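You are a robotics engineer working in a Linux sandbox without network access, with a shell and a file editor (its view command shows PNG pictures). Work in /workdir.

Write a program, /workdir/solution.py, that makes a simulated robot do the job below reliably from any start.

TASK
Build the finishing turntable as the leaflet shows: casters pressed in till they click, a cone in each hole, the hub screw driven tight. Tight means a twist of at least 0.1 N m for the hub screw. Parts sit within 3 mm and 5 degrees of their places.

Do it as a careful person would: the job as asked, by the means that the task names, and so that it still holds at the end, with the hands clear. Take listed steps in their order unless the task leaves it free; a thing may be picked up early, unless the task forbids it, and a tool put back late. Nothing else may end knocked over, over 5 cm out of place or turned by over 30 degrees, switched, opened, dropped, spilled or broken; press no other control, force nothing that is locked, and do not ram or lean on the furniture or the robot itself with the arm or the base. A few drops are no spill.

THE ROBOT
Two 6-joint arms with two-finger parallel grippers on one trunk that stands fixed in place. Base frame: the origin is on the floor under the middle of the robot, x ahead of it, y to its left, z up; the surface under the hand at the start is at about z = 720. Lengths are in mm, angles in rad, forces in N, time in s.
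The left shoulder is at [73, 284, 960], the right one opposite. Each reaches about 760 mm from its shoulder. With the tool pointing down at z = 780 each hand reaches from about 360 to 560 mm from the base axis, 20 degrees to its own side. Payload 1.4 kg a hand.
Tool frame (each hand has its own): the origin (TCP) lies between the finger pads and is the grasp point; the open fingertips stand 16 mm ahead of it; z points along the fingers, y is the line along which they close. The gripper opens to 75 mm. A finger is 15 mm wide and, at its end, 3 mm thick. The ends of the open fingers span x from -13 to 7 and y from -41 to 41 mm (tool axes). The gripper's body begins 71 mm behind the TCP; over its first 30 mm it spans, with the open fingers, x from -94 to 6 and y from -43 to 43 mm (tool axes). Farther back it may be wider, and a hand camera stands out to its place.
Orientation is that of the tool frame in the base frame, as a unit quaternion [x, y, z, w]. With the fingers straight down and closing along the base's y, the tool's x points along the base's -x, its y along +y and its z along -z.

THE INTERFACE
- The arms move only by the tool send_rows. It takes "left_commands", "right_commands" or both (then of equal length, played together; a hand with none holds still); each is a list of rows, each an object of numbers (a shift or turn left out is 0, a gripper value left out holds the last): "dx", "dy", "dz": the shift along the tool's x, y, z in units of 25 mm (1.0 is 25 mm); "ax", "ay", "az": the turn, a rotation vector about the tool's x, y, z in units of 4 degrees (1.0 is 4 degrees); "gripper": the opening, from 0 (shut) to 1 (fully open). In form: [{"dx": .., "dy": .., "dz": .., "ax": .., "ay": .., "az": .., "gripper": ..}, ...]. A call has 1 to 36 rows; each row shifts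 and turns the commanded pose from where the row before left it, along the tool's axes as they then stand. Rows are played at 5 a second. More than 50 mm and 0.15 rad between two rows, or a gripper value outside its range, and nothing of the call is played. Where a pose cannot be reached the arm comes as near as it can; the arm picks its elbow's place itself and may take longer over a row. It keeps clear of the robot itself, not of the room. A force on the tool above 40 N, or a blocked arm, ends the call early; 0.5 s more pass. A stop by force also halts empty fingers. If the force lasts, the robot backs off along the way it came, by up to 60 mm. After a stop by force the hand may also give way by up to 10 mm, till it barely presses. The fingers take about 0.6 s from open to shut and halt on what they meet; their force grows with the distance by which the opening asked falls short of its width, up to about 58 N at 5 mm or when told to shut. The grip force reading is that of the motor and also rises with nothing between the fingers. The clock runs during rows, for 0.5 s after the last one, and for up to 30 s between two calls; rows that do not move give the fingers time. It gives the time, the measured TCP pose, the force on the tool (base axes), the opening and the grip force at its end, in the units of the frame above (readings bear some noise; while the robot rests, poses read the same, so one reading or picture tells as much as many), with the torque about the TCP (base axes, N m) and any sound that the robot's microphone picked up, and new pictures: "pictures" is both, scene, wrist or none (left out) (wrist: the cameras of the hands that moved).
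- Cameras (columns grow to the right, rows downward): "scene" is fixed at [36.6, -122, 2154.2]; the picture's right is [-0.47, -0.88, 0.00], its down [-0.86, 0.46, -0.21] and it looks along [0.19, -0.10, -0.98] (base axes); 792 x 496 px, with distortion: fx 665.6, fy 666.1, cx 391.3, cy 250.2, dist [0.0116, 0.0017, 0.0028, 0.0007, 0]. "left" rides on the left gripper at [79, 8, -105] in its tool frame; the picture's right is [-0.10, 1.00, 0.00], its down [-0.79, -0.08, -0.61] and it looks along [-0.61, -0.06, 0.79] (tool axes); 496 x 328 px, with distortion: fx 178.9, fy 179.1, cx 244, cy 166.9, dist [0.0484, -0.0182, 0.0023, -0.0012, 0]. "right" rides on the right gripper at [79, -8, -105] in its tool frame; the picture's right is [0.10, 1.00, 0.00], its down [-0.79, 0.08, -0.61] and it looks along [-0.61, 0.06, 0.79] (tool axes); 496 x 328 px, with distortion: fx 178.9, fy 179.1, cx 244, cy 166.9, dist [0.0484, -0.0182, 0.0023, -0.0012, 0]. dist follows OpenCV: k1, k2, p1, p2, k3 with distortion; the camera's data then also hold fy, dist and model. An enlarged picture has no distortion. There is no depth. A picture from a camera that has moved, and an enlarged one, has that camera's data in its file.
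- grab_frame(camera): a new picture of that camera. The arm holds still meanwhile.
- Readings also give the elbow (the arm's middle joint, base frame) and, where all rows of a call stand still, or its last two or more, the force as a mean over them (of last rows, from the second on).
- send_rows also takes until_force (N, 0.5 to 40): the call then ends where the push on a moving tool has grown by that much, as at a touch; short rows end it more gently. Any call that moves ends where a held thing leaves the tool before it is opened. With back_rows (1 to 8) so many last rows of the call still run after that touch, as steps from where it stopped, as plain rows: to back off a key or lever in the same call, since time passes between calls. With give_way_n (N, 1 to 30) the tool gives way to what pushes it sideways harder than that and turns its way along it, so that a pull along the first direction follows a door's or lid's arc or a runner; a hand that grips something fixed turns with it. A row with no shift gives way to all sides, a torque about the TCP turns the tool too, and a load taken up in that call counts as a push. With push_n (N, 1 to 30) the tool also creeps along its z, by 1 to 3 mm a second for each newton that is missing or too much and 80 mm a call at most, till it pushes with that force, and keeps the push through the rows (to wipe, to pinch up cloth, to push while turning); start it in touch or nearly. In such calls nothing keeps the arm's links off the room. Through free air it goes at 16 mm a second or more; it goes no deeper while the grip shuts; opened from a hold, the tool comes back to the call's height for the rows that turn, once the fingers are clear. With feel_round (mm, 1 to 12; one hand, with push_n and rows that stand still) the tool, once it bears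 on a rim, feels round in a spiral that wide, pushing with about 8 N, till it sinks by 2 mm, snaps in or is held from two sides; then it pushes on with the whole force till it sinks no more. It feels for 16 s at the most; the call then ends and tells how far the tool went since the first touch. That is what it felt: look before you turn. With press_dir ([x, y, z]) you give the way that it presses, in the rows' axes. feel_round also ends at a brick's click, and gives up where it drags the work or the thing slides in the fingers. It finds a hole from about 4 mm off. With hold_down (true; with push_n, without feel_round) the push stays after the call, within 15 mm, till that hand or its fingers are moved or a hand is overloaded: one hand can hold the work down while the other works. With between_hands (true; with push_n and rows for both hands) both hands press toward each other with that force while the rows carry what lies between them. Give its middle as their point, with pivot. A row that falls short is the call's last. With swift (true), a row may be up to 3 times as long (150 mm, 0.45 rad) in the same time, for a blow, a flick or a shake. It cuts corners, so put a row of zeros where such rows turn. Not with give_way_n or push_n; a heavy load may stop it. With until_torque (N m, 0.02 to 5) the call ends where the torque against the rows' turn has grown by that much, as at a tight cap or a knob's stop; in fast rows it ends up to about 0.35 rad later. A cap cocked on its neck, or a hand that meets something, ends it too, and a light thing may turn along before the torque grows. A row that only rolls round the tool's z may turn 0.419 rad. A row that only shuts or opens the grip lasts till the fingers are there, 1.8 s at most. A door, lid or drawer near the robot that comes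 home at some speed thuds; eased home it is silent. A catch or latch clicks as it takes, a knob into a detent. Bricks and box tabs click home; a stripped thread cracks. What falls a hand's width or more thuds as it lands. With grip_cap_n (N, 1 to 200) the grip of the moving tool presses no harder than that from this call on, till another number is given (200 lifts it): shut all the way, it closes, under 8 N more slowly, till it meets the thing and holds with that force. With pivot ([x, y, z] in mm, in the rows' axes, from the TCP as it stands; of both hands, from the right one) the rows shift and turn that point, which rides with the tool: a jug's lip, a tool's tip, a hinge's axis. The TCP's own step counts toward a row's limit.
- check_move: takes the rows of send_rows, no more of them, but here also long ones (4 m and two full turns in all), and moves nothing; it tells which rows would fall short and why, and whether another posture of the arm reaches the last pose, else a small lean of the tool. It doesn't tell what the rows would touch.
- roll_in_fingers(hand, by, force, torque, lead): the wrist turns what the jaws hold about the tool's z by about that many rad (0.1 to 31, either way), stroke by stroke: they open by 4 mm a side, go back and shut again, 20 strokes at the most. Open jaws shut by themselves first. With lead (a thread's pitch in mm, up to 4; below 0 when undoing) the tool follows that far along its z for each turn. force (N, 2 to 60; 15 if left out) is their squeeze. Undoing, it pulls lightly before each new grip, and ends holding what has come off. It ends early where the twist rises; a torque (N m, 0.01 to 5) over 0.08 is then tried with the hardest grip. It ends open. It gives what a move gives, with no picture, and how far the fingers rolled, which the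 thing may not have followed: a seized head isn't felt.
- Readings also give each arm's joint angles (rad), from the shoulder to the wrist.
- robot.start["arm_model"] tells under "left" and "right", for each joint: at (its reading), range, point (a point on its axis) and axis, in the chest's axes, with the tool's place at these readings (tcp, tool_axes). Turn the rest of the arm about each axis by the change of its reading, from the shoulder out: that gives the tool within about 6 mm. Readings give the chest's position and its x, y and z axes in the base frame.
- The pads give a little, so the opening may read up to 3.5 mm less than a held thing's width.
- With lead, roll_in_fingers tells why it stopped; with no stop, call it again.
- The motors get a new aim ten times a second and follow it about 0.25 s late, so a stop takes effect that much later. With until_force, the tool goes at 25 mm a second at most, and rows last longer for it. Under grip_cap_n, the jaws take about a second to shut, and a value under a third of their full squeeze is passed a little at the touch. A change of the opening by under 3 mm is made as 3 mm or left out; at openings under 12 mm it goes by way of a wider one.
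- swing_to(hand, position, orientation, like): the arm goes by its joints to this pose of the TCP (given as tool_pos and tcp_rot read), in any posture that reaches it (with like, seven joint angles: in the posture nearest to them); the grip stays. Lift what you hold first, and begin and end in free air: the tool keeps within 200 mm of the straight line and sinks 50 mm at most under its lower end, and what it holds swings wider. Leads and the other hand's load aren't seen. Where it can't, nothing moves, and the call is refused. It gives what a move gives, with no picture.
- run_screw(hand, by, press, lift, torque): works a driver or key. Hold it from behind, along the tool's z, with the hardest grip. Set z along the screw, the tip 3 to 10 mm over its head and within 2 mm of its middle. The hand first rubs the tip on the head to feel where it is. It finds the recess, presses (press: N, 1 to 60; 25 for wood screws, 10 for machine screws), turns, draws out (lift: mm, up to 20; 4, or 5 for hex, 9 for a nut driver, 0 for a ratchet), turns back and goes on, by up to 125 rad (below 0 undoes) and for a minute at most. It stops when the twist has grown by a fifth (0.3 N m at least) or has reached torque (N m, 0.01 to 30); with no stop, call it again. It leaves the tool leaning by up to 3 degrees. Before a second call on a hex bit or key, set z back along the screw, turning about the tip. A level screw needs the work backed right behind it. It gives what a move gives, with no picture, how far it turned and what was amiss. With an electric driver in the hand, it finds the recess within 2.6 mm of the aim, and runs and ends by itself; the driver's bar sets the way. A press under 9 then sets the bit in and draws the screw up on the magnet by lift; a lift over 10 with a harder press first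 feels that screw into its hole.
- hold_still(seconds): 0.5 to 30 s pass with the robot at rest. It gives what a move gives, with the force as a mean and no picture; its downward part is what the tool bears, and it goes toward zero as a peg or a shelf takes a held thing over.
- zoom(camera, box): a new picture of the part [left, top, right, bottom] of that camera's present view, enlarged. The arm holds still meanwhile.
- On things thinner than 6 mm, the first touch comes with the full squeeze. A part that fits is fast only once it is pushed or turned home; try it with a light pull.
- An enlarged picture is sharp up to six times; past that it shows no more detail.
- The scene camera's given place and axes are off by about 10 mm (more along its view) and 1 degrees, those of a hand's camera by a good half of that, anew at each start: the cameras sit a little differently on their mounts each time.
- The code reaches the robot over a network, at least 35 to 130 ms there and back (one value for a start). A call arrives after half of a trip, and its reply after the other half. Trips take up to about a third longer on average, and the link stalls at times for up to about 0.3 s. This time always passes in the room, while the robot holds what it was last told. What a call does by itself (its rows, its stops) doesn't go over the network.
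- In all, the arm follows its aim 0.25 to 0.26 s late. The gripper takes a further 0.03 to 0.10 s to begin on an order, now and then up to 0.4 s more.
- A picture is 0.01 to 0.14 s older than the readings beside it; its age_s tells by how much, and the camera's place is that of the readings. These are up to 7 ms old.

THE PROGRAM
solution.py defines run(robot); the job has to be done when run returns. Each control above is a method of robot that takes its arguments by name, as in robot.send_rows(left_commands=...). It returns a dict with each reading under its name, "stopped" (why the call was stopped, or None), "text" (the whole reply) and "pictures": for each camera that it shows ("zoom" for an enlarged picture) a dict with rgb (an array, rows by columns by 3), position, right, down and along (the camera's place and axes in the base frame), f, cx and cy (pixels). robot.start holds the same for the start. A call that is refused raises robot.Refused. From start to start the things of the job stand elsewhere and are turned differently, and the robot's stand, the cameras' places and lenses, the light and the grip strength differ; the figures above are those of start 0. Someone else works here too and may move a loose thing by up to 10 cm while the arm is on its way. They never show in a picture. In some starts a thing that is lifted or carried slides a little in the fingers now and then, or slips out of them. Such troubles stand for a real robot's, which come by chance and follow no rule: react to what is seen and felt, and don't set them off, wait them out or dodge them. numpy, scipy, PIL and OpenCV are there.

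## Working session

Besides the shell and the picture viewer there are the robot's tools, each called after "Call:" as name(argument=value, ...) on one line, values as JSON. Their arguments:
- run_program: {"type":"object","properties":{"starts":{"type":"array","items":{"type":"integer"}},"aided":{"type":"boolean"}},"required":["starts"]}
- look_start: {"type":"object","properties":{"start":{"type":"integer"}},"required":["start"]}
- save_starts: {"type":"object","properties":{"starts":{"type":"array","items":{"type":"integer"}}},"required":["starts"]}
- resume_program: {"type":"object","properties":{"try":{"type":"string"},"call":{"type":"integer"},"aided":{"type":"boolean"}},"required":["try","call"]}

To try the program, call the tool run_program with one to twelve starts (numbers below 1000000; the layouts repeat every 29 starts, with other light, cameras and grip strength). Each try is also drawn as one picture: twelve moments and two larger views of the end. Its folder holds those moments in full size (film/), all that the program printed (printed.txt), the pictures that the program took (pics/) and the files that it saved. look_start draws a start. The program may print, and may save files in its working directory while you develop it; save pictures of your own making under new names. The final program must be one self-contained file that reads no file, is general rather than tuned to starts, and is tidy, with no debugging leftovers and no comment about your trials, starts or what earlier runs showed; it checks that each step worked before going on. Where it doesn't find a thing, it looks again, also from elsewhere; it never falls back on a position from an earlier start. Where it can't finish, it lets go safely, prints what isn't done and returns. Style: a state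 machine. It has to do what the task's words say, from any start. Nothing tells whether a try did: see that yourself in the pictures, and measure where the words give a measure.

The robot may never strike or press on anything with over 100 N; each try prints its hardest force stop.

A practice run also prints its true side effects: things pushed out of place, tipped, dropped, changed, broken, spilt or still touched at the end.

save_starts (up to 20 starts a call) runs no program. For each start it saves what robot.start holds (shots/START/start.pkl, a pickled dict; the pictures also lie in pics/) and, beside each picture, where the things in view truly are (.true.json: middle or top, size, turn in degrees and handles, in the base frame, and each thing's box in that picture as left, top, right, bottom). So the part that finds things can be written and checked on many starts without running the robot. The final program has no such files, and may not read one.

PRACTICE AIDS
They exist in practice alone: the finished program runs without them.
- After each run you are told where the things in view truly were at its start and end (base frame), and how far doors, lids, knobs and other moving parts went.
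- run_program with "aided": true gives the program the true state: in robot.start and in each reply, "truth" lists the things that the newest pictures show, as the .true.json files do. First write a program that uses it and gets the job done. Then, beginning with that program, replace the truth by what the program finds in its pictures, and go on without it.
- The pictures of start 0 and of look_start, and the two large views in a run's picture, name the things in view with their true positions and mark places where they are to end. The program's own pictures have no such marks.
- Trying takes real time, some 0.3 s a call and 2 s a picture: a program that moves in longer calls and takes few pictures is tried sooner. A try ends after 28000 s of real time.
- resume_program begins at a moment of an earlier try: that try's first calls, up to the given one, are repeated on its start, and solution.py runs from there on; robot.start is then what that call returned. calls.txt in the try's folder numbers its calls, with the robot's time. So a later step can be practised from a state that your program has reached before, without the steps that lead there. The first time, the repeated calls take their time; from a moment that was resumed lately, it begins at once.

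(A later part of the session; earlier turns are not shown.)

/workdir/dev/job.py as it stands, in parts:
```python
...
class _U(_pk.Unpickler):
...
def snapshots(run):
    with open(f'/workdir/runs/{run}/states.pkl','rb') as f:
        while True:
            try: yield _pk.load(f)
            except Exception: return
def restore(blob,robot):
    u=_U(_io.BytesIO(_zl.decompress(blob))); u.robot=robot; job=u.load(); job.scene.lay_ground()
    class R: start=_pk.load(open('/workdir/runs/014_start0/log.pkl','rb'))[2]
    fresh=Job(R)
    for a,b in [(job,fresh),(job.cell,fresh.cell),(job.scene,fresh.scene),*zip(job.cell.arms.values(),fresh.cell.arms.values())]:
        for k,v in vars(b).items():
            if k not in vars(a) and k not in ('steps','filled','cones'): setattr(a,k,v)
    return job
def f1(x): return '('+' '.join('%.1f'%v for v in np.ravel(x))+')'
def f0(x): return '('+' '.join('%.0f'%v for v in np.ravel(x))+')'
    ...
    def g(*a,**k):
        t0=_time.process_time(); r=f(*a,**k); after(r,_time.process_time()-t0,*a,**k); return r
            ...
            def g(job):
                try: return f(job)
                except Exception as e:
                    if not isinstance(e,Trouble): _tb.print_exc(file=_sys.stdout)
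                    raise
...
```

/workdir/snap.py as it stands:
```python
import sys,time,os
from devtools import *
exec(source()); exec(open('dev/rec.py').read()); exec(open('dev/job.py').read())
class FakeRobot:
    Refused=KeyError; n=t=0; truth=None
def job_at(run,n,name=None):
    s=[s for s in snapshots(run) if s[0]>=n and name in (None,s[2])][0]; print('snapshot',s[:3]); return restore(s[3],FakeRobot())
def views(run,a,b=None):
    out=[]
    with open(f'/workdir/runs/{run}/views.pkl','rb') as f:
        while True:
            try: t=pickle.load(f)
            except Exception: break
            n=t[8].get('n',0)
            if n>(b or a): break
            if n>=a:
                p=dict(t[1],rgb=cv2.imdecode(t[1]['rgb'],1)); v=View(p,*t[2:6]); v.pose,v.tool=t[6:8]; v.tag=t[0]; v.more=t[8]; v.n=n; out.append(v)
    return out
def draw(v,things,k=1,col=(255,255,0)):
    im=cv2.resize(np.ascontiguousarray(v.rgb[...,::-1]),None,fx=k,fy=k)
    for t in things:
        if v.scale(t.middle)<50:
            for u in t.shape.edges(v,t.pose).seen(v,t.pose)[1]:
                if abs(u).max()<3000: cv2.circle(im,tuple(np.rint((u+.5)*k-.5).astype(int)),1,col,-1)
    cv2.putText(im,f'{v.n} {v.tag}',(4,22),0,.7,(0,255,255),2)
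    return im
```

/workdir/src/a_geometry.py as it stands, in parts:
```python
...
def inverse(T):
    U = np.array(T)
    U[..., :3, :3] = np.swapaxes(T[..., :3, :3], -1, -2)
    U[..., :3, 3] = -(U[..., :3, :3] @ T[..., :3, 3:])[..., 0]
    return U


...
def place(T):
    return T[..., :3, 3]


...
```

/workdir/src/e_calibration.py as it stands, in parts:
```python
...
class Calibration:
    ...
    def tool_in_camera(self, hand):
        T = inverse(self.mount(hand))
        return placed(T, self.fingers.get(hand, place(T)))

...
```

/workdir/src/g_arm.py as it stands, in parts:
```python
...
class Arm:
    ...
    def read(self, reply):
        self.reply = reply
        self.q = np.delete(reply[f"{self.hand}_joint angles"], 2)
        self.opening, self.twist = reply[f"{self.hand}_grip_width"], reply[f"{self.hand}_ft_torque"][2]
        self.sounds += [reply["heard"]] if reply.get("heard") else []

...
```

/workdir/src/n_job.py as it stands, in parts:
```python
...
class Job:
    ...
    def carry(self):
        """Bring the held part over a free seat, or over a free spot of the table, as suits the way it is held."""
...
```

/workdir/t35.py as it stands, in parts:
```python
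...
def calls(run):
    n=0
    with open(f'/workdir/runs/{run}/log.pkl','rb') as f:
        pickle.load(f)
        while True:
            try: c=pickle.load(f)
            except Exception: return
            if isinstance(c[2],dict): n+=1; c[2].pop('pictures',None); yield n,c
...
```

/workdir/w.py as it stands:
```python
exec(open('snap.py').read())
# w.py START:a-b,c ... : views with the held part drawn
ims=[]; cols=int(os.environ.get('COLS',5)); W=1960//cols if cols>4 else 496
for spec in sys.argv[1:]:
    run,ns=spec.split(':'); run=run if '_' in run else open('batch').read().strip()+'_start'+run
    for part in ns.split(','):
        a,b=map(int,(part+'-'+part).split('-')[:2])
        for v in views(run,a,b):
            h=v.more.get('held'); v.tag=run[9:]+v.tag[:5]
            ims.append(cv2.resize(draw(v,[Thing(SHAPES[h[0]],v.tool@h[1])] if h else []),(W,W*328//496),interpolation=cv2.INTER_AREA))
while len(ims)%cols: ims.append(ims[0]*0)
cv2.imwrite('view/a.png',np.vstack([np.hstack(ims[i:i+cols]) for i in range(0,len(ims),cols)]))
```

```bash
cd /workdir; python w.py 29:1165-1168,1229-1252; awk '/^#/{n=substr($1,2)+0} n>=1229' runs/035_start29/out.txt | head -24 | cut -c1-120; cat src/k_hand.py
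```

```text
#1229 2015s cpu266 RETURN_DRIVER  0
    steer 2 (-1.5 -0.5 0.8) -> (-0.6 0.9 1.1) tilt 0.5 J3 1.21
    pin 0.95
    pin 0.55
    bit 0.67 vs guess (3.5 0.8 1.5) miss (294.8 -127.3 -4.9) tilt 0.9
    bit on block, miss (3.6 -2.6 -5.7) #1237
    steer 2 (-1.8 -2.2 -3.4) -> (0.3 -0.3 -1.4) tilt 0.6 J3 1.23
    pin 0.97
    pin 0.70
    bit 0.55 vs guess (-0.8 -0.3 -1.7) miss (287.5 -127.3 -8.1) tilt 1.1
    bit on block, miss (-5.9 4.9 -7.3) #1244
    steer 1 (3.6 0.1 -0.1) -> (-0.7 -0.3 -2.3) tilt 1.2 J3 1.23
    pin 0.96
    pin 0.60
    bit 0.71 vs guess (3.4 1.0 0.7) miss (296.6 -127.2 -5.7) tilt 1.8
    bit on block, miss (4.8 -0.6 -5.8) #1250
    steer 5 (-2.2 2.4 1.3) -> (-1.5 0.6 1.7) tilt 0.6 J3 1.25
    steer 2 (3.4 -0.2 4.9) -> (-0.3 0.7 3.4) tilt 0.8 J3 1.25
    steer 1 (0.6 -2.6 2.3) -> (0.4 -0.5 2.1) tilt 0.4 J3 1.25
    steer 2 (-2.0 -2.4 -1.4) -> (-0.4 -0.5 0.3) tilt 0.3 J3 1.26
    steer 5 (-2.5 -0.1 1.3) -> (-0.3 -0.2 1.6) tilt 0.6 J3 1.26
    steer 5 (1.1 -4.3 1.7) -> (-1.4 -1.1 1.2) tilt 0.7 J3 1.27
    steer 3 (4.0 0.5 0.2) -> (0.7 0.0 -1.2) tilt 1.3 J3 1.27
    steer 5 (2.1 -1.4 -2.3) -> (-0.7 -2.4 -3.9) tilt 1.0 J3 1.18
# ---------------------------------------------------------------- taking and placing parts

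def heading_of(T):
    return np.degrees(np.arctan2(T[..., 1, 2], T[..., 0, 2]))


def spun(poses, angles):
    return (poses[..., None, :, :] @ turn(2, np.radians(angles))).reshape(-1, 4, 4)


def ways_round(pose):
    """Poses that look the same as a turned part's pose, and whose y is about level."""
    level = leaning(place(pose), heading_of(pose), tilt_of(pose))
    if not 12 < tilt_of(pose) < 168:
        return spun(level, np.arange(0, 360, 15))
    return spun(level, np.add.outer([0, 180], [-24, -12, 0, 12, 24]).ravel())


class Takings:
    """Ways to take a part: their costs, the part's poses in the fingers, the tool's poses, and the openings."""

    def __init__(self, costs, grasps, poses, openings):
        self.costs, self.grasps, self.poses, self.openings = costs, grasps, poses, openings

    def __getitem__(self, keep):
        return Takings(self.costs[keep], self.grasps[keep], self.poses[keep], self.openings[keep])

    def thinned(self):
        """The two best for each lean of the part in the fingers."""
        alike = self.grasps[:, :3, 2] @ self.grasps[:, :3, 2].T > 0.999
        return self[(alike & (self.costs < self.costs[:, None])).sum(1) < 2]


class Transfer:
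    """A way for an arm to move a part: how it is taken, the tool's pose at which it is set down,
    the seat that it goes into (None on the table), and the cost of it all."""

    def __init__(self, arm, cost, taking, setting, seat):
        self.arm, self.cost, self.setting, self.seat = arm, cost, setting, seat
        self.grasp, self.taking, self.opening = taking.grasps, taking.poses, taking.openings


class Hand(Pilot):
    """An arm that takes parts and sets them in."""

    PADS = np.array([[-1, 11, 0], [-1, 12.8, 1], [-3.5, 13, 2], [1.8, 13, 2]])
    FINGERTIPS = np.array([-1.0, 0.0, FINGERS.TIP])
    SIGHT_LINE = np.array([0, 0, 14]) + np.linspace(0.2, 0.8, 7)[:, None] * [79, 0, -119]
    RELEASE, HOPELESS, HOVER, DROP = 9.0, 45.0, 6.0, 2.0

    def grasps(self, shape, pads=4, step=5, twists=(0,)):
        """A part's possible poses in the fingers, and their costs by twist and by the place on the pads (x, z, cost).
        From its top, it is taken at its first height only."""
        ways = grid(range(pads), shape.grips, np.arange(-180, 180, step), twists)
        pad, height, lean, twist = ways[(ways[:, 1] == shape.grips[0]) | (abs(ways[:, 2]) > 45)].T
        x, z, cost = self.PADS[pad.astype(int)].T
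        poses = shift(x, 0, z) @ inverse(hand_pose(np.zeros(3), 0, lean)) @ turn(0, np.radians(twist)) @ shift(z=-height)
        return poses, cost + abs(twist) / 6

    def ease(self, T, opening, skip=(), lift=30.0, short=0.0):
        """The cost of working at tool poses, or so much short of them: infinite out of reach, and high close to anything."""
        T = raised(T, short)
        cost = np.full(len(T), np.inf)
        likely = np.nonzero((T[:, 2, 2] < -0.45) & (abs(T[:, 2, 1]) < 0.5))[0]
        likely = likely[joint_room(joints_for(self.side, T[likely])) > -0.08]
        for some in np.array_split(likely, len(likely) // 800 + 1):
            q, fine = self.reaches(T[some], 0.05)
            lifted, fine_too = self.reaches(raised(T[some], lift), 0.03)
            fine &= fine_too
            if fine.any():
                q, lifted, some = q[fine], lifted[fine], some[fine]
                gaps = self.gaps(q, opening, skip)
                blind = self.scene.distance(carry(T[some], self.SIGHT_LINE), [*skip, *self.scene.arms.values()]).min(1) < 3
                slant = np.degrees(np.arccos(np.minimum(-T[some, 2, 2], 1)))
                cost[some] = (0.004 * (np.maximum(6 - gaps, 0) ** 2).sum(1) + 12 * np.maximum(0.8 - gaps.min(1), 0)
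                              + (slant / 25) ** 2 * np.where(T[some, 2, 0] < 0, 1.3, 1) + 25 * T[some, 2, 1] ** 2
                              + np.maximum(self.awkwardness(q), self.awkwardness(lifted)) + 8 * blind)
        return cost

    def ease_table(self, poses, grasps, opening, skip, lift=30.0, short=0.0, seated=False):
        """The tool's poses and their costs for each grasp (rows) and each of a part's poses (columns).
        A seat is hard to see and to find with a hand that lies flat."""
        T = poses @ inverse(grasps)[:, None]
        costs = self.ease(T.reshape(-1, 4, 4), opening, skip, lift, short).reshape(T.shape[:2])
        return T, costs + seated * (np.maximum(142 - tilt_of(T), 0) / 6) ** 2

    def takings(self, part, desperate):
        """The best way to take a part by each grasp that this hand can use. Desperate ways pass closer to other
        things, and may meet the part twisted, so that it turns as the fingers shut."""
        twists = np.arange(-44, 45, 11) if desperate else [0]
        grasps, pad_cost = self.grasps(part.shape, twists=twists)
        poses, openings = ways_round(part.pose), part.shape.width + np.array([14.0, 7.0]) + 0.4 * max(twists)
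        if part.shape is SLEEVE:
            poses = np.r_[poses, ways_round(part.pose @ shift(z=SLEEVE.height) @ turn(1, np.pi))]
        (T, wide), (_, narrow) = (self.ease_table(poses, grasps, opening, [part]) for opening in openings)
        costs = np.c_[wide, narrow + 2]
        which, column = np.divmod(costs.argmin(1), len(poses))
        takings = Takings(pad_cost + costs.min(1), grasps, T[np.arange(len(T)), column], openings[which])
        return takings[takings.costs < self.HOPELESS * (2.2 if desperate else 1)]

    def widest(self, T, part, least):
        """The widest opening worth having to go round a part at a tool pose."""
        openings = np.maximum(part.shape.width + np.array([22, 14, 0]), least)
        gaps = np.array([self.gaps(self.joints(T[None]), opening, [part]).min() for opening in openings])
        return openings[np.argmax(gaps > min(gaps[-1] - 0.3, 4))]

    def holding(self):
        """The present grasp as the only way to take the held part."""
        return Takings(np.zeros(1), self.held.pose[None], self.pose[None], np.array([self.opening]))

    def transfers(self, part, takings, goals, further=0.0, seat=None):
        """The best way, if there is one, to bring a part to one of the goal poses, each with a further cost."""
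        lift = seat.entry + 22 if seat else 30.0
        T, costs = self.ease_table(goals, takings.grasps, part.shape.width + self.RELEASE, [part], lift, self.DROP, bool(seat))
        totals = np.where(costs < self.HOPELESS, costs + takings.costs[:, None] + further, np.inf)
        if not np.isfinite(totals).any():
            return []
        row, column = np.unravel_index(totals.argmin(), totals.shape)
        return [Transfer(self, totals[row, column], takings[row], T[row, column], seat)]

    def rise(self, height, pace=40.0):
        self.follow(next(self.escapes(self.q, height, pace)))

    def hover(self, T, least, most, opening=None):
        """Travel to above a tool pose, as high within these bounds as the arm gets there."""
        q, fine = self.reaches(raised(T, np.linspace(least, most, 6)), 0.0)
        if not fine.any():
            raise NoWay(f"the {self.hand} arm doesn't reach far enough")
        self.travel(q[fine][-1], opening)

    def pinched(self, pose):
        """The point on the axis of a part (pose in the tool's axes) that lies between the pads."""
        return place(pose) + pose[:3, 2] * (pose[:3, 2] @ ([0, 0, 11] - place(pose)))

    def grip(self, part):
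        """Shut the fingers on a part, which squares itself between them, and take up its weight."""
        self.rest(3, 0)
        pose, width = inverse(self.pose) @ part.pose, part.shape.width
        span = np.ptp(part.shape.hulls(pose)[0][:, 1]) if isinstance(part.shape, Solid) else width
        if not width - 4.5 < self.opening < max(width + 1.5, span - 2):
            raise Trouble(f"the fingers shut to {self.opening} mm on the {part.shape.name}")
        middle = self.pinched(pose)
        squared = nudged(np.eye(4), np.r_[np.cross(pose[:3, 2], unit(pose[:3, 2] * [1, 0, 1])), 0, 0, 0])
        self.held = Thing(part.shape, shift(*middle * [1, 0, 1]) @ squared @ shift(*-middle) @ pose)
        self.scene.remove(part)
        self.reorder(self.order + self.bearing(self.q) / self.STIFFNESS)

    def lift(self, height, pace=25.0):
        """Rise by a short way first, and let go of a held thing that doesn't come along."""
        start = self.pose[2, 3]
        self.rise(30, pace)
        if self.held and self.pose[2, 3] < start + 12:
            raise Trouble(f"what the hand took for the {self.let_go().shape.name} doesn't come up")
        if height > 40:
            self.rise(height - 30)

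    def has_lost(self):
        return bool(self.held) and self.opening < self.held.shape.width - 4.5

    def inspect(self):
        """Measure where the held part sits, as it may have slid or turned between the pads; gives the share
        of its edges that the picture bears out."""
        held = self.held
        if self.has_lost():
            raise Trouble(f"the {held.shape.name} has left the fingers")
        view = Arm.look(self, carry(self.pose, held.middle[None])[0], 0.65 * held.shape.extent + 14)
        pad, axis = self.pinched(held.pose), held.pose[:3, 2]
        prior = spread_matrix((1, 2, 10), 1e3, view.tool[:3, :3] @ np.c_[np.cross([0, 1, 0], axis), [0, 1, 0], axis]) \
            + spread_matrix(1e3, (1.5, 0.7, 1.0), view.tool[:3, :3])
        fit = fit_pose(held.shape, view.tool @ held.pose, [view], prior, (2.5, 1.5, 1.0, 0.6))
        if fit.support < (0.45 if held.shape is SCREW else 0.6):
            x, z, lean = grid(pad[0] + np.arange(-6, 6.1), np.arange(min(pad[2], 12) - 4, FINGERS.TIP + 1), np.arange(-16, 17, 4)).T
            poses = view.tool @ shift(x, 0, z) @ turn(1, np.radians(lean)) @ shift(*-pad * [1, 0, 1]) @ held.pose
            start = poses[edge_score(held.shape.edges(view, fit.pose), poses, view, 0.8).argmax()]
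            slid = fit_pose(held.shape, start, [view], prior, (1.5, 1.0, 0.6))
            fit = slid if slid.support > fit.support + 0.1 else fit
        if fit.support > 0.4:
            held.pose = inverse(view.tool) @ fit.pose
        return fit.support

    @property
    def foot(self):
        return place(self.pose @ self.held.pose)

    def upright_at(self, goal):
        """The tool pose, turned as little as can be, at which the held part has the goal's place and axis."""
        part = self.pose @ self.held.pose
        return placed(nudged(part, np.r_[np.cross(part[:3, 2], goal[:3, 2]), 0, 0, 0]), place(goal)) @ inverse(self.held.pose)

    def approach(self, goal):
        """Come to about where the shoulder alone will sink the held thing, upright, to the goal, unless it is there."""
        point = place(self.held.pose)
        way = self.sinking(point)[0]
        T = shift(*-self.HOVER * way) @ self.upright_at(goal)
        step = step_between(self.pose @ shift(*point), T @ shift(*point))
        if length(step[:3]) > 0.05 or abs(step[5]) > 6 or length(step[3:] + way * step[5]) > 5:
            self.move(T, 12)

    def aim(self, goal, tolerance=0.45):
        """Hover just where the shoulder alone will sink the held thing's foot to the goal."""
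        point = place(self.held.pose)
        self.approach(goal)
        self.steer(place(goal) - self.HOVER * self.sinking(point)[0], point, (4.0, tolerance, tolerance))

    def sink_to(self, height, beyond=0.0, rows=4):
        self.sink(place(self.held.pose), self.foot[2] - height, beyond, rows)

    def peck(self, rim):
        """Lower the held part onto a hole's rim at that height, and press it straight down if it has begun
        to enter; gives how deep it has sunk."""
        self.sink_to(rim, 0.022, 6)
        if 1.2 < rim - self.foot[2] < 5:
            self.relax()
            self.press([0, 0, -8], place(self.held.pose), 0.8)
        return rim - self.foot[2]

    def touch_at(self, height):
        """Correct the held part's depth in front of the camera, given the height at which its foot stands."""
        sight = unit(self.foot - place(self.pose @ inverse(self.calibration.tool_in_camera(self.hand))))
        change = np.clip((height - self.foot[2]) * sight[2] / (sight[2] ** 2 + 0.1), -5, 5) * sight
        self.held.pose = inverse(self.pose) @ shift(*change) @ self.pose @ self.held.pose

    def lower_into(self, goal, slack):
        """Lower the held part, whose foot has found its hole, bit by bit till it is within some slack of the goal's
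        depth, and ease it to all sides where it sticks; gives how high above that depth it has come to rest."""
        sides = list(np.r_[np.zeros((1, 3)), ring(1.5, 0, 3)])
        while sides and self.foot[2] > goal[2, 3] + slack:
            start = self.foot
            stage = min(start[2] - goal[2, 3] + 3, 16)
            self.move(self.upright_at(placed(goal, start + sides[0] - [0, 0, stage])), 6)
            if self.foot[2] > max(start[2] - stage / 2, goal[2, 3] + slack):
                self.relax()
                sides.pop(0)
        return self.foot[2] - goal[2, 3]

    def let_go(self, room=RELEASE):
        """Hand the held thing's weight over and open by some room without stirring it; gives the thing as it was left."""
        thing, self.held = Thing(self.held.shape, self.pose @ self.held.pose), None
        self.relax()
        self.rest(3, max(thing.shape.width, self.opening) + room)
        return thing
```

View /workdir/view/a.png

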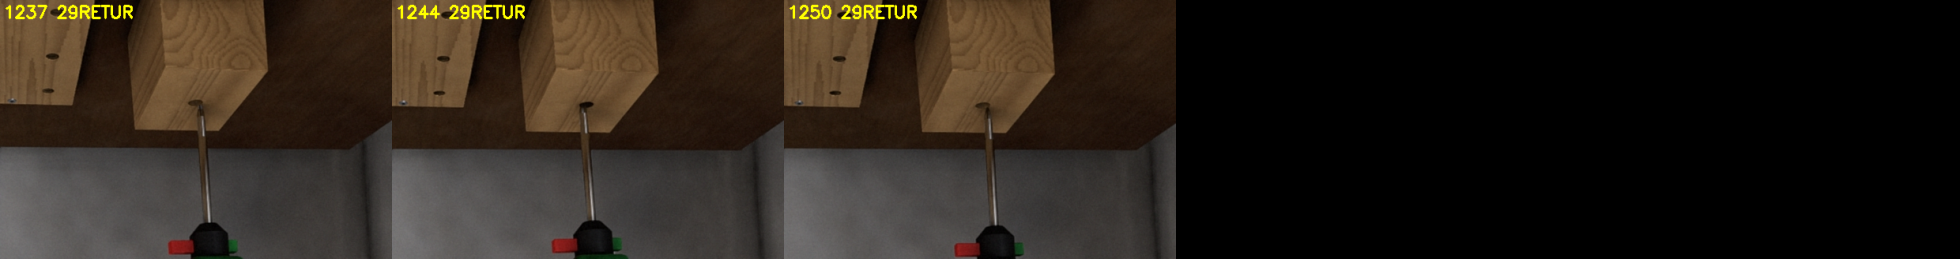

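```bash
cd /workdir; cat src/g_arm.py; cat t48.py; cat t35.py | head -30
```

```text
# ---------------------------------------------------------------- moving an arm

class Trouble(Exception):
    """A step didn't work out; the text says what was seen or felt."""


class NoWay(Trouble):
    """A move wasn't begun, as there is no way for it."""


def read_pose(reply, hand):
    T = placed(np.eye(4), reply[f"{hand}_tool_pos"])
    T[:3, :3] = Rotation.from_quat(reply[f"{hand}_tcp_rot"]).as_matrix()
    return T


def row_between(A, B):
    """The row that takes the commanded pose from A to B."""
    step = step_between(np.eye(4), inverse(A) @ B)
    return dict(zip(("ax", "ay", "az", "dx", "dy", "dz"), np.r_[np.degrees(step[:3]) / 4, step[3:] / 25].tolist()))


def eased(span):
    """Fractions of a move that starts and ends gently; span is its length in full-speed rows."""
    count = int(np.ceil(max(1.5 * span, 2.2 * np.sqrt(span), 1)))
    return (1 - np.cos(np.pi * np.arange(1, count + 1) / count)) / 2


def straight(A, B, pace=40.0):
    """Poses, one to a row, on the straight way from A to B."""
    step = step_between(A, B)
    return np.array([nudged(A, part * step) for part in eased(max(length(step[3:]) / pace, length(step[:3]) / 0.12))])


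class Arm:
    """One arm. Friction leaves each joint short of its order by a lag, and a force on the tool bends
    the soft joints; the orders make up for both."""

    LEAST_LAG = np.array([0.008, 0.0055, 0.008, 0.011, 0.013, 0.0125])
    LAG_BY_TORQUE = np.array([0, 0.0018, 0.0012, 0.0045, 0.010, 0])
    DROOP = np.array([0, 0.00055, 0.0002, 0, 0, 0])
    STIFFNESS = np.array([100.0, 100.0, 115.0, 13.0, 13.0, 13.0])
    FULL_OPENING = 75.0
    LIFT, STEERING = 1, [1, 3, 4]

    def __init__(self, robot, hand, calibration):
        self.robot, self.hand, self.side, self.calibration = robot, hand, SIDES[hand], calibration
        self.lens = robot.start["pictures"][hand]
        self.held, self.sounds = None, []
        self.read(robot.start)
        self.order, self.anchored = self.q, False

    def read(self, reply):
        self.reply = reply
        self.q = np.delete(reply[f"{self.hand}_joint angles"], 2)
        self.opening, self.twist = reply[f"{self.hand}_grip_width"], reply[f"{self.hand}_ft_torque"][2]
        self.sounds += [reply["heard"]] if reply.get("heard") else []

    def jacobian(self, q, point):
        """How a point (tool axes) turns and shifts with each joint, one joint to a row."""
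        points, axes, tool = joint_frames(self.side, q)
        return np.concatenate([axes, np.cross(axes, carry(tool, np.array([point], float)) - points)], -1)

    def torques(self, q, force, point):
        """Joint torques (N m) that exert a force (base axes) at a point (tool axes)."""
        return 1e-3 * self.jacobian(q, point)[..., 3:] @ force

    def bearing(self, q):
        """Joint torques that bear the held thing."""
        return self.torques(q, [0, 0, self.held.shape.weight], self.held.middle) if self.held else np.zeros(6)

    def strain(self, q):
        """How far the orders must lie from the joints to hold them still, and by how much friction makes them lag."""
        weight, bearing = gravity_torques(*joint_frames(self.side, q)), self.bearing(q)
        return bearing / self.STIFFNESS - self.DROOP * weight, self.LEAST_LAG + self.LAG_BY_TORQUE * abs(weight - bearing)

    def sag(self, q):
        return -self.calibration.values[self.hand][6:12] * self.bearing(q)

    def play(self, q):
        return np.tanh((self.order - q - self.strain(q)[0]) / 0.004)

    def tool(self, q, play=0.0):
        return self.calibration.tool(self.hand, q + self.sag(q), play)

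    @property
    def pose(self):
        return self.tool(self.q, self.play(self.q))

    def joints(self, T):
        q = self.calibration.joints(self.hand, T)
        return q - self.sag(q)

    def swing(self, q):
        T = forward(self.side, q)
        self.read(self.robot.swing_to(hand=self.hand, position=place(T).tolist(), like=np.insert(q, 2, 0).tolist(),
                                      orientation=Rotation.from_matrix(T[:3, :3]).as_quat().tolist()))
        self.order, self.anchored = q, True

    def reorder(self, order):
        """Give a nearby order outright. Rows only shift the last command, which strays from the orders
        after a stop and when the arm is nearly straight."""
        try:
            self.swing(np.clip(order, JOINT_LOW, JOINT_HIGH))
        except self.robot.Refused:
            self.anchored = True
            self.send([order] * 2)

    def anchor(self):
        if not self.anchored:
            self.reorder(self.order)

    def rows(self, orders):
        rows, last = [], self.order
        for order in orders:
            step = step_between(forward(self.side, last), forward(self.side, order))
            count = int(max(length(step[3:]) / 47, length(step[:3]) / 0.143)) + 1
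            poses = forward(self.side, np.linspace(last, order, count + 1))
            rows += [row_between(A, B) for A, B in zip(poses, poses[1:])]
            last = order
        return rows

    def send(self, orders, opening=None):
        """Play joint orders, one to a row."""
        orders = np.clip(orders, JOINT_LOW, JOINT_HIGH)
        rows = self.rows(orders)
        if opening is not None:
            rows[0]["gripper"] = float(np.clip(opening / self.FULL_OPENING, 0, 1))
        for first in range(0, len(rows), 36):
            self.read(self.robot.send_rows(**{f"{self.hand}_commands": rows[first:first + 36]}))
            reasons = [value for key, value in self.reply.items() if value and (key == "stopped" or "out of reach" in key)]
            if reasons:
                self.order, self.anchored = self.q + self.strain(self.q)[0], False
                raise Trouble(f"the {self.hand} arm was stopped: {reasons[0]}")
        self.order = orders[-1]

    def orders_along(self, path):
        """Orders that take the joints truly along a path of joint angles."""
        slack, first = self.calibration.slack(self.hand), self.strain(self.q)[0]
        held, order, orders = self.q - slack * self.play(self.q), self.order - first, []
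        for q, strain, lag in zip(path, *self.strain(np.array(path))):
            moving, sense = abs(q - held) > 0.0006, np.sign(q - held)
            if not orders:
                orders.append(np.where(moving, held + 0.8 * (lag + slack) * sense, order) + first)
            order, held = np.where(moving, q + (lag + slack) * sense, order), np.where(moving, q, held)
            orders.append(order + strain)
        return orders

    def follow(self, path, opening=None, still=2):
        self.anchor()
        orders = self.orders_along(path)
        self.send(orders + orders[-1:] * still, opening)

    def move(self, T, pace=40.0, opening=None, still=2):
        poses = straight(self.pose, T, pace)
        path = self.joints(poses).clip(JOINT_LOW, JOINT_HIGH)
        if length(place(self.tool(path)) - place(poses)).max() > 5:
            raise NoWay(f"the {self.hand} arm doesn't reach far enough")
        self.follow(path, opening, still)

    def rest(self, rows=1, opening=None):
        self.anchor()
        self.send([self.order] * rows, opening)

    def relax(self):
        """Take the strain out of the joints where they stand."""
        self.reorder(self.q + self.strain(self.q)[0])

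    def creep(self, step, rows=1, share=1.0):
        """Move some joints by a small step, allowing for a share of their lag, or for as much as they are
        already taut. The other joints are eased, so that friction holds them."""
        self.anchor()
        strain, lag = self.strain(self.q)
        gap, sense = self.order - self.q - strain, np.sign(step)
        taut = sense * (gap * sense).clip(share * lag, 2.2 * lag) + self.calibration.slack(self.hand) * (sense - self.play(self.q))
        start = self.q + strain + np.where(sense == 0, gap.clip(-0.5 * lag, 0.5 * lag), taut)
        self.send(start + np.outer(np.r_[np.linspace(0, 1, rows + 1)[rows < 2:], 1, 1], step))

    def steer(self, target, point, tolerances, rounds=5):
        """Bring a point of the tool to a target by the shoulder's lift and two joints of the wrist,
        till the share of each is within its tolerance (mm)."""
        for _ in range(rounds):
            J, step = self.jacobian(self.q, point)[self.STEERING, 3:], np.zeros(6)
            needed = np.linalg.solve(J @ J.T + 100 * np.eye(3), J @ (target - place(self.pose @ shift(*point))))
            step[self.STEERING] = np.where(abs(needed) * length(J) > tolerances, needed.clip(-0.04, 0.04), 0)
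            if not step.any():
                break
            self.creep(step, share=0.7)

    def sinking(self, point):
        """The way that a point of the tool goes for each mm that the shoulder alone sinks it, and the shoulder's turn for that."""
        way = self.jacobian(self.q, point)[self.LIFT, 3:]
        return way / -way[2], 1 / -way[2]

    def sink(self, point, depth, beyond=0.0, rows=4):
        """Lower a point of the tool by the shoulder alone, which keeps truly to its arc, and turn it that much (rad) beyond."""
        self.creep(np.eye(6)[self.LIFT] * (self.sinking(point)[1] * depth + beyond), rows)

    def press(self, force, point, seconds=1.0):
        """Push with a force (base axes) at a point of the tool that already bears on something."""
        strain = self.torques(self.q, np.array(force, float), point) / self.STIFFNESS
        self.send(self.order + np.outer(np.r_[eased(5 * seconds / 1.5), 1], strain))

    def look(self, target, radius):
        """An enlarged picture of the surroundings of a point."""
        camera = self.pose @ inverse(self.calibration.tool_in_camera(self.hand))
        local = carry(inverse(camera), np.array([target], float))[0]
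        size = np.array(self.lens["rgb"].shape[1::-1])
        half = np.clip(self.lens["f"] * radius / local[2], size[1] / 12, size[1] / 2) * size / size[1]
        middle = np.clip(local[:2] / local[2] * self.lens["f"] + [self.lens["cx"], self.lens["cy"]], half, size - half)
        return self.picture(np.r_[middle - half, middle + half])

    def picture(self, box):
        picture = self.robot.zoom(camera=self.hand, box=[float(edge) for edge in box])["pictures"]["zoom"]
        shown = picture_pose(picture) @ inverse(self.calibration.nominal[self.hand])
        q = self.q if length(place(shown) - place(forward(self.side, self.q))) < 1.5 else joints_for(self.side, shown)
        view = View(picture, self.hand, q + self.sag(q), self.play(q), self.opening)
        self.calibration.locate(view)
        return view
from t35 import *
run,a,b,h=sys.argv[1],int(sys.argv[2]),int(sys.argv[3]),sys.argv[4]
for n,c in calls(run):
    if a<=n<=b and c[0]!='zoom':
        r=c[2]; print(n,c[0][:4],len(c[1].get(h+'_commands',[])),np.array(r[h+'_tool_pos']),'F',np.array(r[h+'_contact_force']),'tq',r[h+'_ft_torque'],np.round(np.delete(r[h+'_joint angles'],2),3).tolist())
import pickle,sys,re,numpy as np
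np.set_printoptions(precision=1,suppress=True,linewidth=200)
def calls(run):
    n=0
    with open(f'/workdir/runs/{run}/log.pkl','rb') as f:
        pickle.load(f)
        while True:
            try: c=pickle.load(f)
            except Exception: return
            if isinstance(c[2],dict): n+=1; c[2].pop('pictures',None); yield n,c
if __name__=='__main__':
  for spec in sys.argv[1:]:
    run,a,b,name=spec.split(':'); run=open('batch').read().strip()+'_start'+run if '_' not in run else run; a,b=int(a),int(b)
    text=open(f'runs/{run}/out.txt').read(); pecks={int(n):float(d) for d,n in re.findall(r'peck depth (\S+) #(\d+)',text) if a<=int(n)<=b}
    C=dict(calls(run)); print(run); rows=[]
    for n,d in pecks.items():
        m=next(k for k in range(n+1,n+40) if C[k][0]=='zoom'); hand=C[n][1]; hand='left' if 'left_commands' in hand else 'right'
        p=np.array(C[n][1].get('x',C[n][2][hand+'_tool_pos'])); T=[t for t in C[m][2]['truth'] if name in t['name']]
        t=min(T,key=lambda t:np.linalg.norm(np.array(t['centre'])-p)); B=[t for t in C[m][2]['truth'] if ('platter' if name in('cone','washer','screw') else 'base') in t['name']]
        print('  #%d d%.1f'%(n,d),t['centre'],'t',t['tilt'],B and (B[0]['centre'],B[0]['yaw']),'F',np.array(C[n][2][hand+'_contact_force']))
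```

```bash
cd /workdir; cat > t79.py <<'E'
from t35 import *
run,a,b,h=sys.argv[1],int(sys.argv[2]),int(sys.argv[3]),sys.argv[4]
C=[(n,c) for n,c in calls(run) if a<=n<=b]
from scipy.spatial.transform import Rotation as R
for (n,c) in C:
    r=c[2]
    if c[0]=='zoom':
        print(n,'zoom',[(t['name'][-10:],t['centre'],t.get('yaw'),t.get('tilt')) for t in r.get('truth',[]) if 'driver' in t['name'] or 'block' in t['name']]); continue
    k=len(c[1].get(h+'_commands',[]))
    if k==7: print(n,k,np.array(r[h+'_tool_pos']),'F',np.array(r[h+'_contact_force']))
E
python t79.py 035_start29 1160 1440 right | head -100
```

```text
1160 zoom []
1161 zoom []
1163 zoom []
1174 zoom []
1177 zoom []
1178 zoom []
1181 zoom []
1183 zoom []
1186 zoom []
1189 zoom []
1192 zoom []
1193 7 [ 310.9 -280.7 1000.5] F [ 0.7  0.3 -1.4]
1196 zoom []
1199 zoom []
1235 7 [ 606.7 -405.8  988.8] F [-3.   0.   0.1]
1237 zoom []
1238 7 [ 606.2 -405.5 1002.7] F [ 4.3 -1.3 -2.8]
1242 7 [ 601.2 -403.7  987.3] F [-0.9  0.1 -1.9]
1244 zoom []
1245 7 [ 600.5 -403.1 1001.4] F [ 2.9 -0.4 -3.5]
1248 7 [ 604.4 -410.6  989.3] F [-3.7  1.  -2. ]
1250 zoom []
1251 7 [ 604.1 -410.5 1001.2] F [ 1.5 -0.6 -4.9]
1258 7 [ 600.7 -407.5  988.9] F [-2.5 -0.3 -0.4]
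1259 7 [ 600.3 -407.1  997.5] F [ 1.4 -0.2 -4.4]
1262 7 [ 604.5 -408.   988.9] F [-2.9  1.5 -0.3]
1263 7 [ 603.9 -407.7 1000.6] F [ 3.2 -1.  -2.8]
1266 7 [ 604.2 -402.6  985.4] F [-2.7  0.8 -3. ]
1267 7 [ 603.7 -402.1  999.7] F [ 0.7 -0.5 -3.9]
1271 7 [ 598.  -404.2  988.7] F [-3.5  1.6 -1.6]
1272 7 [ 597.5 -404.   998.1] F [ 2.8 -0.9 -2.9]
1279 7 [ 596.3 -411.1  989. ] F [-3.   0.3 -0.7]
1280 7 [ 595.7 -410.5 1000.8] F [ 2.9 -1.  -3.5]
1286 7 [ 597.2 -412.6  988.9] F [-2.6  1.1 -0.3]
1287 7 [ 596.7 -412.1 1002.4] F [ 3.6 -1.3 -2.5]
1291 7 [ 599.  -413.4  988.7] F [-2.1  0.6 -0.1]
1292 7 [ 598.6 -412.9  995.3] F [ 2.3 -1.  -3.9]
1299 7 [ 611.1 -406.   989.2] F [-5.9  0.2 -2.1]
1300 7 [ 610.5 -405.4 1001. ] F [ 1.7 -1.3 -3.5]
1303 7 [ 609.7 -402.7  989.3] F [-6.1  1.5 -2. ]
1304 7 [ 609.7 -402.5  998.6] F [ 1.8 -0.3 -4.6]
1309 7 [ 604.8 -397.1  989. ] F [-1.5  0.7  1.2]
1310 7 [ 604.6 -396.8  998. ] F [ 2.5 -0.2 -3.6]
1317 7 [ 600.  -401.   989.1] F [-4.5  1.5 -0.6]
1318 7 [ 599.6 -401.   999.9] F [ 3.   0.2 -1.8]
1322 7 [ 592.7 -401.8  989. ] F [-3.3  0.4  0.5]
1323 7 [ 592.4 -401.2  998.3] F [ 3.7 -0.9 -2.6]
1329 7 [ 591.9 -407.6  988.8] F [-2.7  1.7  0.3]
1330 7 [ 592.2 -408.1  996.3] F [ 2.8 -0.8 -3.9]
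1336 7 [ 592.6 -413.   989.1] F [-5.1  1.6 -0.9]
1337 7 [ 592.8 -412.7  996.9] F [ 0.8 -0.6 -4.3]
1343 7 [ 591.7 -415.9  988.7] F [-4.   0.7 -1.7]
1344 7 [ 591.4 -415.7  998.7] F [ 3.1 -0.6 -3.2]
1346 7 [ 598.7 -420.5  989.3] F [-5.9  1.2 -2.9]
1347 7 [ 598.8 -420.7  998. ] F [ 0.7 -0.4 -4.5]
1351 7 [ 602.5 -420.5  989. ] F [-3.4  0.8 -1.2]
1352 7 [ 602.3 -419.8 1001.5] F [ 3.4 -1.1 -3. ]
1355 7 [ 609.3 -411.9  989.1] F [-4.1  0.  -2.4]
1356 7 [ 609.2 -411.3  997.8] F [ 1.6 -0.2 -4.7]
1359 7 [ 616.5 -405.8  988.9] F [-5.9 -0.1 -3.1]
1360 7 [ 616.4 -405.   998.5] F [ 1.9 -0.5 -4.3]
1364 7 [ 616.2 -402.1  988.8] F [-5.2  1.9 -2.6]
1365 7 [ 616.8 -401.9  992. ] F [-0.2 -0.3 -4.2]
1370 7 [ 612.8 -396.2  988.9] F [-3.4  0.6 -0.6]
1371 7 [ 612.6 -396.   996.4] F [ 3.1 -0.7 -2.6]
1375 7 [ 606.7 -392.8  988.5] F [-5.1  0.4 -1.3]
1376 7 [ 606.2 -392.4  995.5] F [ 2.7 -0.8 -3.3]
1383 7 [ 600.3 -393.4  988.6] F [-3.5 -0.2 -0.8]
1384 7 [ 600.1 -393.5  995.7] F [ 1.7 -0.5 -3.1]
1388 7 [ 596.1 -395.4  988.5] F [-4.   0.9  0.8]
1389 7 [ 596.3 -394.1  994.2] F [ 2.4 -0.2 -3.7]
1394 7 [ 591.2 -399.1  988.5] F [-5.3  1.1 -0.6]
1395 7 [ 590.9 -398.8  995.9] F [ 2.4  0.3 -3.1]
1399 7 [ 586.9 -403.9  988.4] F [-4.7  1.3 -0.8]
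1400 7 [ 586.7 -403.6  995.4] F [ 3.   0.4 -4.4]
1407 7 [ 587.5 -410.8  988.4] F [-6.1  2.2 -0.2]
1408 7 [ 587.2 -410.1  998.5] F [ 2.7 -0.7 -2.9]
1413 7 [ 587.6 -415.8  988.5] F [-4.7  1.6 -0.1]
1414 7 [ 587.5 -415.1  996. ] F [ 2.9  0.6 -3.5]
1418 7 [ 590.7 -420.6  988.8] F [-5.2  1.6 -0.8]
1419 7 [ 590.4 -420.5  998. ] F [ 2.6 -0.4 -4.5]
1422 7 [ 594.4 -422.   988.7] F [-3.3  1.6 -1. ]
1423 7 [ 594.3 -421.3  996.8] F [ 1.5 -1.4 -4.3]
1427 7 [ 601.6 -425.4  988.8] F [-5.6  0.8 -1.2]
1428 7 [ 601.2 -425.4  995.5] F [ 1.2 -0.1 -4.4]
1431 7 [ 608.3 -421.7  989.1] F [-4.6  1.5 -2.1]
1432 7 [ 608.1 -421.3  998.8] F [ 1.7 -1.1 -3.9]
1434 7 [ 610.6 -418.9  989.1] F [-5.8  1.3 -1.4]
1435 7 [ 610.1 -418.3 1000.3] F [ 3.4 -0.9 -3.5]
1438 7 [ 615.1 -412.6  989.1] F [-5.9  1.  -3. ]
1439 7 [ 614.9 -412.1 1000.4] F [ 0.9 -1.4 -3.8]
```

```bash
cd /workdir; grep -n "RETURN_DRIVER\|SEAT_BIT\|bit on block\|FETCH\|DRIVE" runs/035_start{35,39,40,42,50,51,54}/out.txt | cut -d/ -f2- | sed 's/out.txt//' | cut -c1-110
```

```text
035_start35/:530:#900 1641s cpu184 FETCH_DRIVER  0
035_start35/:533:#908 1659s cpu184 SEAT_BIT  0
035_start35/:600:#1046 1959s cpu212 DRIVE  0
035_start35/:602:#1067 1990s cpu212 RETURN_DRIVER  0
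035_start39/:454:#733 1216s cpu187 FETCH_DRIVER  0
035_start39/:457:#742 1235s cpu187 SEAT_BIT  0
035_start39/:491:#819 1426s cpu203 DRIVE  0
035_start39/:492:#840 1455s cpu204 RETURN_DRIVER  0
035_start39/:497:    bit on block, miss (-7.7 6.5 -7.5) #852
035_start39/:502:    bit on block, miss (-4.2 9.4 -2.2) #863
035_start39/:507:    bit on block, miss (8.9 -10.8 -1.9) #872
035_start40/:654:#1099 1753s cpu272 FETCH_DRIVER  0
035_start40/:657:#1112 1780s cpu272 SEAT_BIT  0
035_start40/:673:SEAT_BIT: the right arm was stopped: stopped in row 7 (right hand): the arm was blocked; the 
035_start40/:675:#1155 1875s cpu277 SEAT_BIT  0
035_start40/:687:#1178 1941s cpu281 DRIVE  0
035_start40/:689:#1196 1966s cpu281 RETURN_DRIVER  0
035_start40/:694:    bit on block, miss (1.7 5.0 -3.9) #1207
035_start40/:699:    bit on block, miss (-1.4 4.0 -5.2) #1217
035_start40/:704:    bit on block, miss (2.2 -5.3 -2.4) #1226
035_start40/:739:RETURN_DRIVER: the bit didn't go into the block
035_start40/:741:#1446 2344s cpu285 RETURN_DRIVER  0
035_start42/:502:#836 1497s cpu192 FETCH_DRIVER  0
035_start42/:505:#845 1520s cpu193 SEAT_BIT  0
035_start42/:525:#883 1602s cpu196 DRIVE  0
035_start42/:526:#905 1634s cpu196 RETURN_DRIVER  0
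035_start42/:531:    bit on block, miss (-2.4 8.6 -5.9) #913
035_start42/:536:    bit on block, miss (1.9 -5.2 -0.7) #921
035_start42/:541:    bit on block, miss (-2.7 6.7 -5.4) #927
035_start50/:649:#1155 1862s cpu196 FETCH_DRIVER  0
035_start50/:652:#1167 1883s cpu197 SEAT_BIT  0
035_start50/:668:#1203 1975s cpu204 DRIVE  0
035_start50/:670:#1225 2007s cpu204 RETURN_DRIVER  0
035_start51/:428:#690 1218s cpu198 FETCH_DRIVER  0
035_start51/:431:#703 1243s cpu199 SEAT_BIT  0
035_start51/:436:SEAT_BIT: the right arm was stopped: stopped in row 3 (right hand): the arm was blocked; the 
035_start51/:438:#721 1283s cpu201 SEAT_BIT  0
035_start51/:484:SEAT_BIT: the right arm was stopped: stopped in row 7 (right hand): the arm was blocked; the 
035_start51/:486:#833 1516s cpu209 SEAT_BIT  0
035_start51/:498:SEAT_BIT: the right arm was stopped: stopped in row 7 (right hand): the arm was blocked; the 
035_start51/:500:#866 1592s cpu211 SEAT_BIT  0
035_start51/:524:#919 1704s cpu216 DRIVE  0
035_start51/:525:#936 1728s cpu216 RETURN_DRIVER  0
035_start51/:530:    bit on block, miss (10.4 4.2 -0.5) #948
035_start54/:548:#927 1527s cpu195 FETCH_DRIVER  0
035_start54/:551:#936 1545s cpu196 SEAT_BIT  0
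035_start54/:574:#981 1626s cpu199 DRIVE  0
035_start54/:575:#1002 1655s cpu199 RETURN_DRIVER  0
035_start54/:580:    bit on block, miss (3.7 2.0 -2.3) #1012
035_start54/:585:    bit on block, miss (3.0 -3.9 -2.4) #1023
```

```bash
cd /workdir; cat src/m_plan.py; cat > t80.py <<'E'
exec(open('snap.py').read())
import glob
for d in sorted(glob.glob('runs/03[35]_*')):
    run=d[5:]
    S=[s for s in snapshots(run) if s[2]=='RETURN_DRIVER']
    if not S: continue
    job=restore(S[0][3],FakeRobot()); a=job.arm; g=job.driver_grasp
    cam=inverse(a.calibration.tool_in_camera(a.hand)); tip=place(g); e=place(cam)
    t=(e[0]-6)/(e[0]-tip[0]); zc=e[2]+t*(tip[2]-e[2]); loc=carry(inverse(cam),tip[None])[0]
    print(run,a.hand,'tip',f0(tip),'axis',f1(g[:3,2]),'z at body %.0f'%zc,'angle %.0f'%np.degrees(np.arctan2(loc[1],loc[2])),'now-grasp',f1(place(a.held.pose)-tip),f0(place(job.driver_home)))
E
python t80.py
```

```text
# ---------------------------------------------------------------- planning

EASY, WORTH_A_DETOUR, SETTING_DOWN, DEAD_END = 7.0, 16.0, 6.0, 200.0
Push = namedtuple("Push", "cost arm pose")


def cheapest(options):
    return min(options, key=lambda option: option.cost, default=None)


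def plan_move(cell, part, takings, seats, impatience):
    """The best next move for a part, given some arms' ways to take it: into one of the seats, the far
    ones first, or onto the table as a step toward them, which costs so much more. None if there is no such move."""
    takings = {arm: ways for arm, ways in takings.items() if len(ways.costs)}
    if not takings:
        return None
    origin = shoulder(min(takings, key=lambda arm: takings[arm].costs.min()).side)
    least, moves = min(ways.costs.min() for ways in takings.values()), []
    for rank, seat in enumerate(sorted(seats, key=lambda seat: -length(seat.middle - origin))):
        for arm, ways in takings.items():
            moves += arm.transfers(part, ways, ways_round(seat.pose), 0.5 * rank, seat)
        if moves and cheapest(moves).cost < least + EASY:
            break
    if not moves or cheapest(moves).cost > least + WORTH_A_DETOUR + impatience:
        moves += detours(cell, part, takings, seats, impatience)
    return cheapest(moves)


def detours(cell, part, takings, seats, impatience=0.0):
    """Each arm's best way to set a part down on the table, with a view to the moves that must follow."""
    shape = part.shape
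    spots = cell.scene.free_spots(part, (part.middle + seats[0].middle) / 2, 6)
    if not len(spots):
        return []
    spot, heading, tilt = grid(range(len(spots)), range(0, 360, 30), shape.stages).T
    rests = leaning(np.c_[spots[spot], np.zeros(len(spot))], heading, tilt) @ shift(z=-shape.middle[0, 2])
    rests[:, 2, 3] += TABLE - shape.hulls(rests)[0][..., 2].min(1)
    rests, goals = spun(rests, [0, 180]), np.concatenate([ways_round(seat.pose)[::2] for seat in seats[::2]])
    tables = []
    for arm in cell.arms.values():
        grasps, pad_cost = arm.grasps(shape, 2, 10)
        there = arm.ease_table(rests, grasps, shape.width + 14, [part])[1].reshape(len(grasps), -1, 2).min(2)
        tables.append((there, pad_cost, arm.ease_table(goals, grasps, shape.width + arm.RELEASE, [part], seated=True)[1].min(1)))
    there, pad_cost, home = (np.concatenate(column) for column in zip(*tables))
    stop = SETTING_DOWN + 3.0 * (tilt == 0) * (shape in (CONE, CASTER))
    further = np.full(len(tilt), DEAD_END)
    for _ in range(3):
        onward = np.minimum(home, (there + further).min(1))
        further = np.minimum(stop + (there + (pad_cost + onward)[:, None]).min(0), DEAD_END)
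    return [move for arm, ways in takings.items() for move in arm.transfers(part, ways.thinned(), rests, np.repeat(further, 2) + impatience)]


def plan_shedding(cell, arm):
    """A way to bring the held part down to the table anyhow, as near to one of its rests as the hand allows."""
    part = Thing(arm.held.shape, arm.pose @ arm.held.pose)
    spots = np.r_[cell.scene.free_spots(part, part.middle, 8), [part.middle[:2]]]
    spot, yaw, pitch = grid(range(len(spots)), range(0, 360, 30), range(-40, 56, 4)).T
    T = hand_pose(np.c_[spots[spot], np.zeros(len(spot))], yaw, pitch)
    fingers, opening = FINGERS.spheres(arm.opening), part.shape.width + arm.RELEASE
    T[:, 2, 3] = TABLE + 1 - np.minimum(arm.held.shape.hulls(T @ arm.held.pose)[0][..., 2].min(1),
                                        (carry(T, fingers[:, :3])[..., 2] - fingers[:, 3]).min(1))
    costs = arm.ease(T, opening) + abs(tilt_of(T @ arm.held.pose)[:, None] - part.shape.stages).min(1)
    return Transfer(arm, costs.min(), arm.holding()[0], T[costs.argmin()], None)


def plan_push(arm, point):
    """The best pose for pressing down on a point with the shut fingertips."""
    yaw, pitch = grid(np.arange(0, 360, 15), np.arange(-10, 31, 5)).T
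    T = hand_pose(point, yaw, pitch) @ shift(*-arm.FINGERTIPS)
    cost = arm.ease(raised(T, 6), 0) + (pitch / 8) ** 2 + 0.5 * length(joints_for(arm.side, T) - arm.q)
    return Push(cost.min(), arm, T[cost.argmin()])


def driver_cost(arm, T, opening, strain=0.0):
    """The cost of tool poses for working with the driver, which may be pressed down with a force (N)."""
    q, fine = arm.reaches(T, 0.02)
    cost = np.full(len(T), np.inf)
    if fine.any():
        q = q[fine]
        pressed = q + arm.jacobian(q, [0, 0, 0])[..., 5] * -1e-3 * strain / arm.STIFFNESS
        gaps = np.minimum(arm.clearance(q, opening), arm.clearance(pressed, opening))
        cost[fine] = arm.awkwardness(q) + np.where(gaps > 2, 0.04 * np.maximum(15 - gaps, 0) ** 2, np.inf)
    return cost


def plan_driving(arm, takings, top):
    """The best way to stand the driver on the screw's top, given some ways to take it."""
    T = spun(placed(np.eye(4), top), np.arange(0, 360, 10)) @ inverse(takings.grasps)[:, None]
    flat = T.reshape(-1, 4, 4)
    costs = driver_cost(arm, flat, DRIVER.width, 20.0) + np.where(arm.reaches(raised(flat, 30), 0.0)[1], 0, np.inf)
    costs = costs.reshape(T.shape[:2]) + takings.costs[:, None]
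    if not np.isfinite(costs).any():
        return []
    row, column = np.unravel_index(costs.argmin(), costs.shape)
    return [Transfer(arm, costs[row, column], takings[row], T[row, column], None)]


def driver_takings(arm, driver):
    """Ways to take the driver by its body from the side and to draw it out of its block."""
    height, pitch, heading = grid(DRIVER.grips, range(40, 76, 5), range(0, 360, 90)).T
    grasps = inverse(shift(z=height) @ hand_pose(np.zeros(3), heading, pitch) @ shift(z=-2))
    T = driver.pose @ inverse(grasps)
    costs = driver_cost(arm, T, 60) + ((pitch - 55) / 15) ** 2 + 3 * (heading % 180 > 0)
    for other in (raised(T, DRIVER.DRAW), T @ shift(z=-DRIVER.APPROACH)):
        q, fine = arm.reaches(other, 0.0)
        costs += np.where(fine, 0.5 * arm.awkwardness(q), np.inf)
    return Takings(costs, grasps, T, np.full(len(T), arm.FULL_OPENING))[np.isfinite(costs)]
033_start1 right tip (164 -0 115) axis (-0.8 0.0 -0.6) z at body -288 angle -59 now-grasp (-5.1 -0.0 6.5) (645 -251 729)
033_start14 right tip (161 -0 118) axis (-0.8 0.0 -0.6) z at body -366 angle -55 now-grasp (-3.5 1.5 3.9) (589 -150 728)
033_start16 right tip (161 -0 117) axis (-0.8 0.0 -0.6) z at body -265 angle -60 now-grasp (0.1 -2.3 1.3) (600 -106 728)Traceback (most recent call last):
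  File "/workdir/t80.py", line 8, in <module>
    cam=inverse(a.calibration.tool_in_camera(a.hand)); tip=place(g); e=place(cam)
                                                           ~~~~~^^^
  File "<string>", line 47, in place
TypeError: 'NoneType' object is not subscriptable
```

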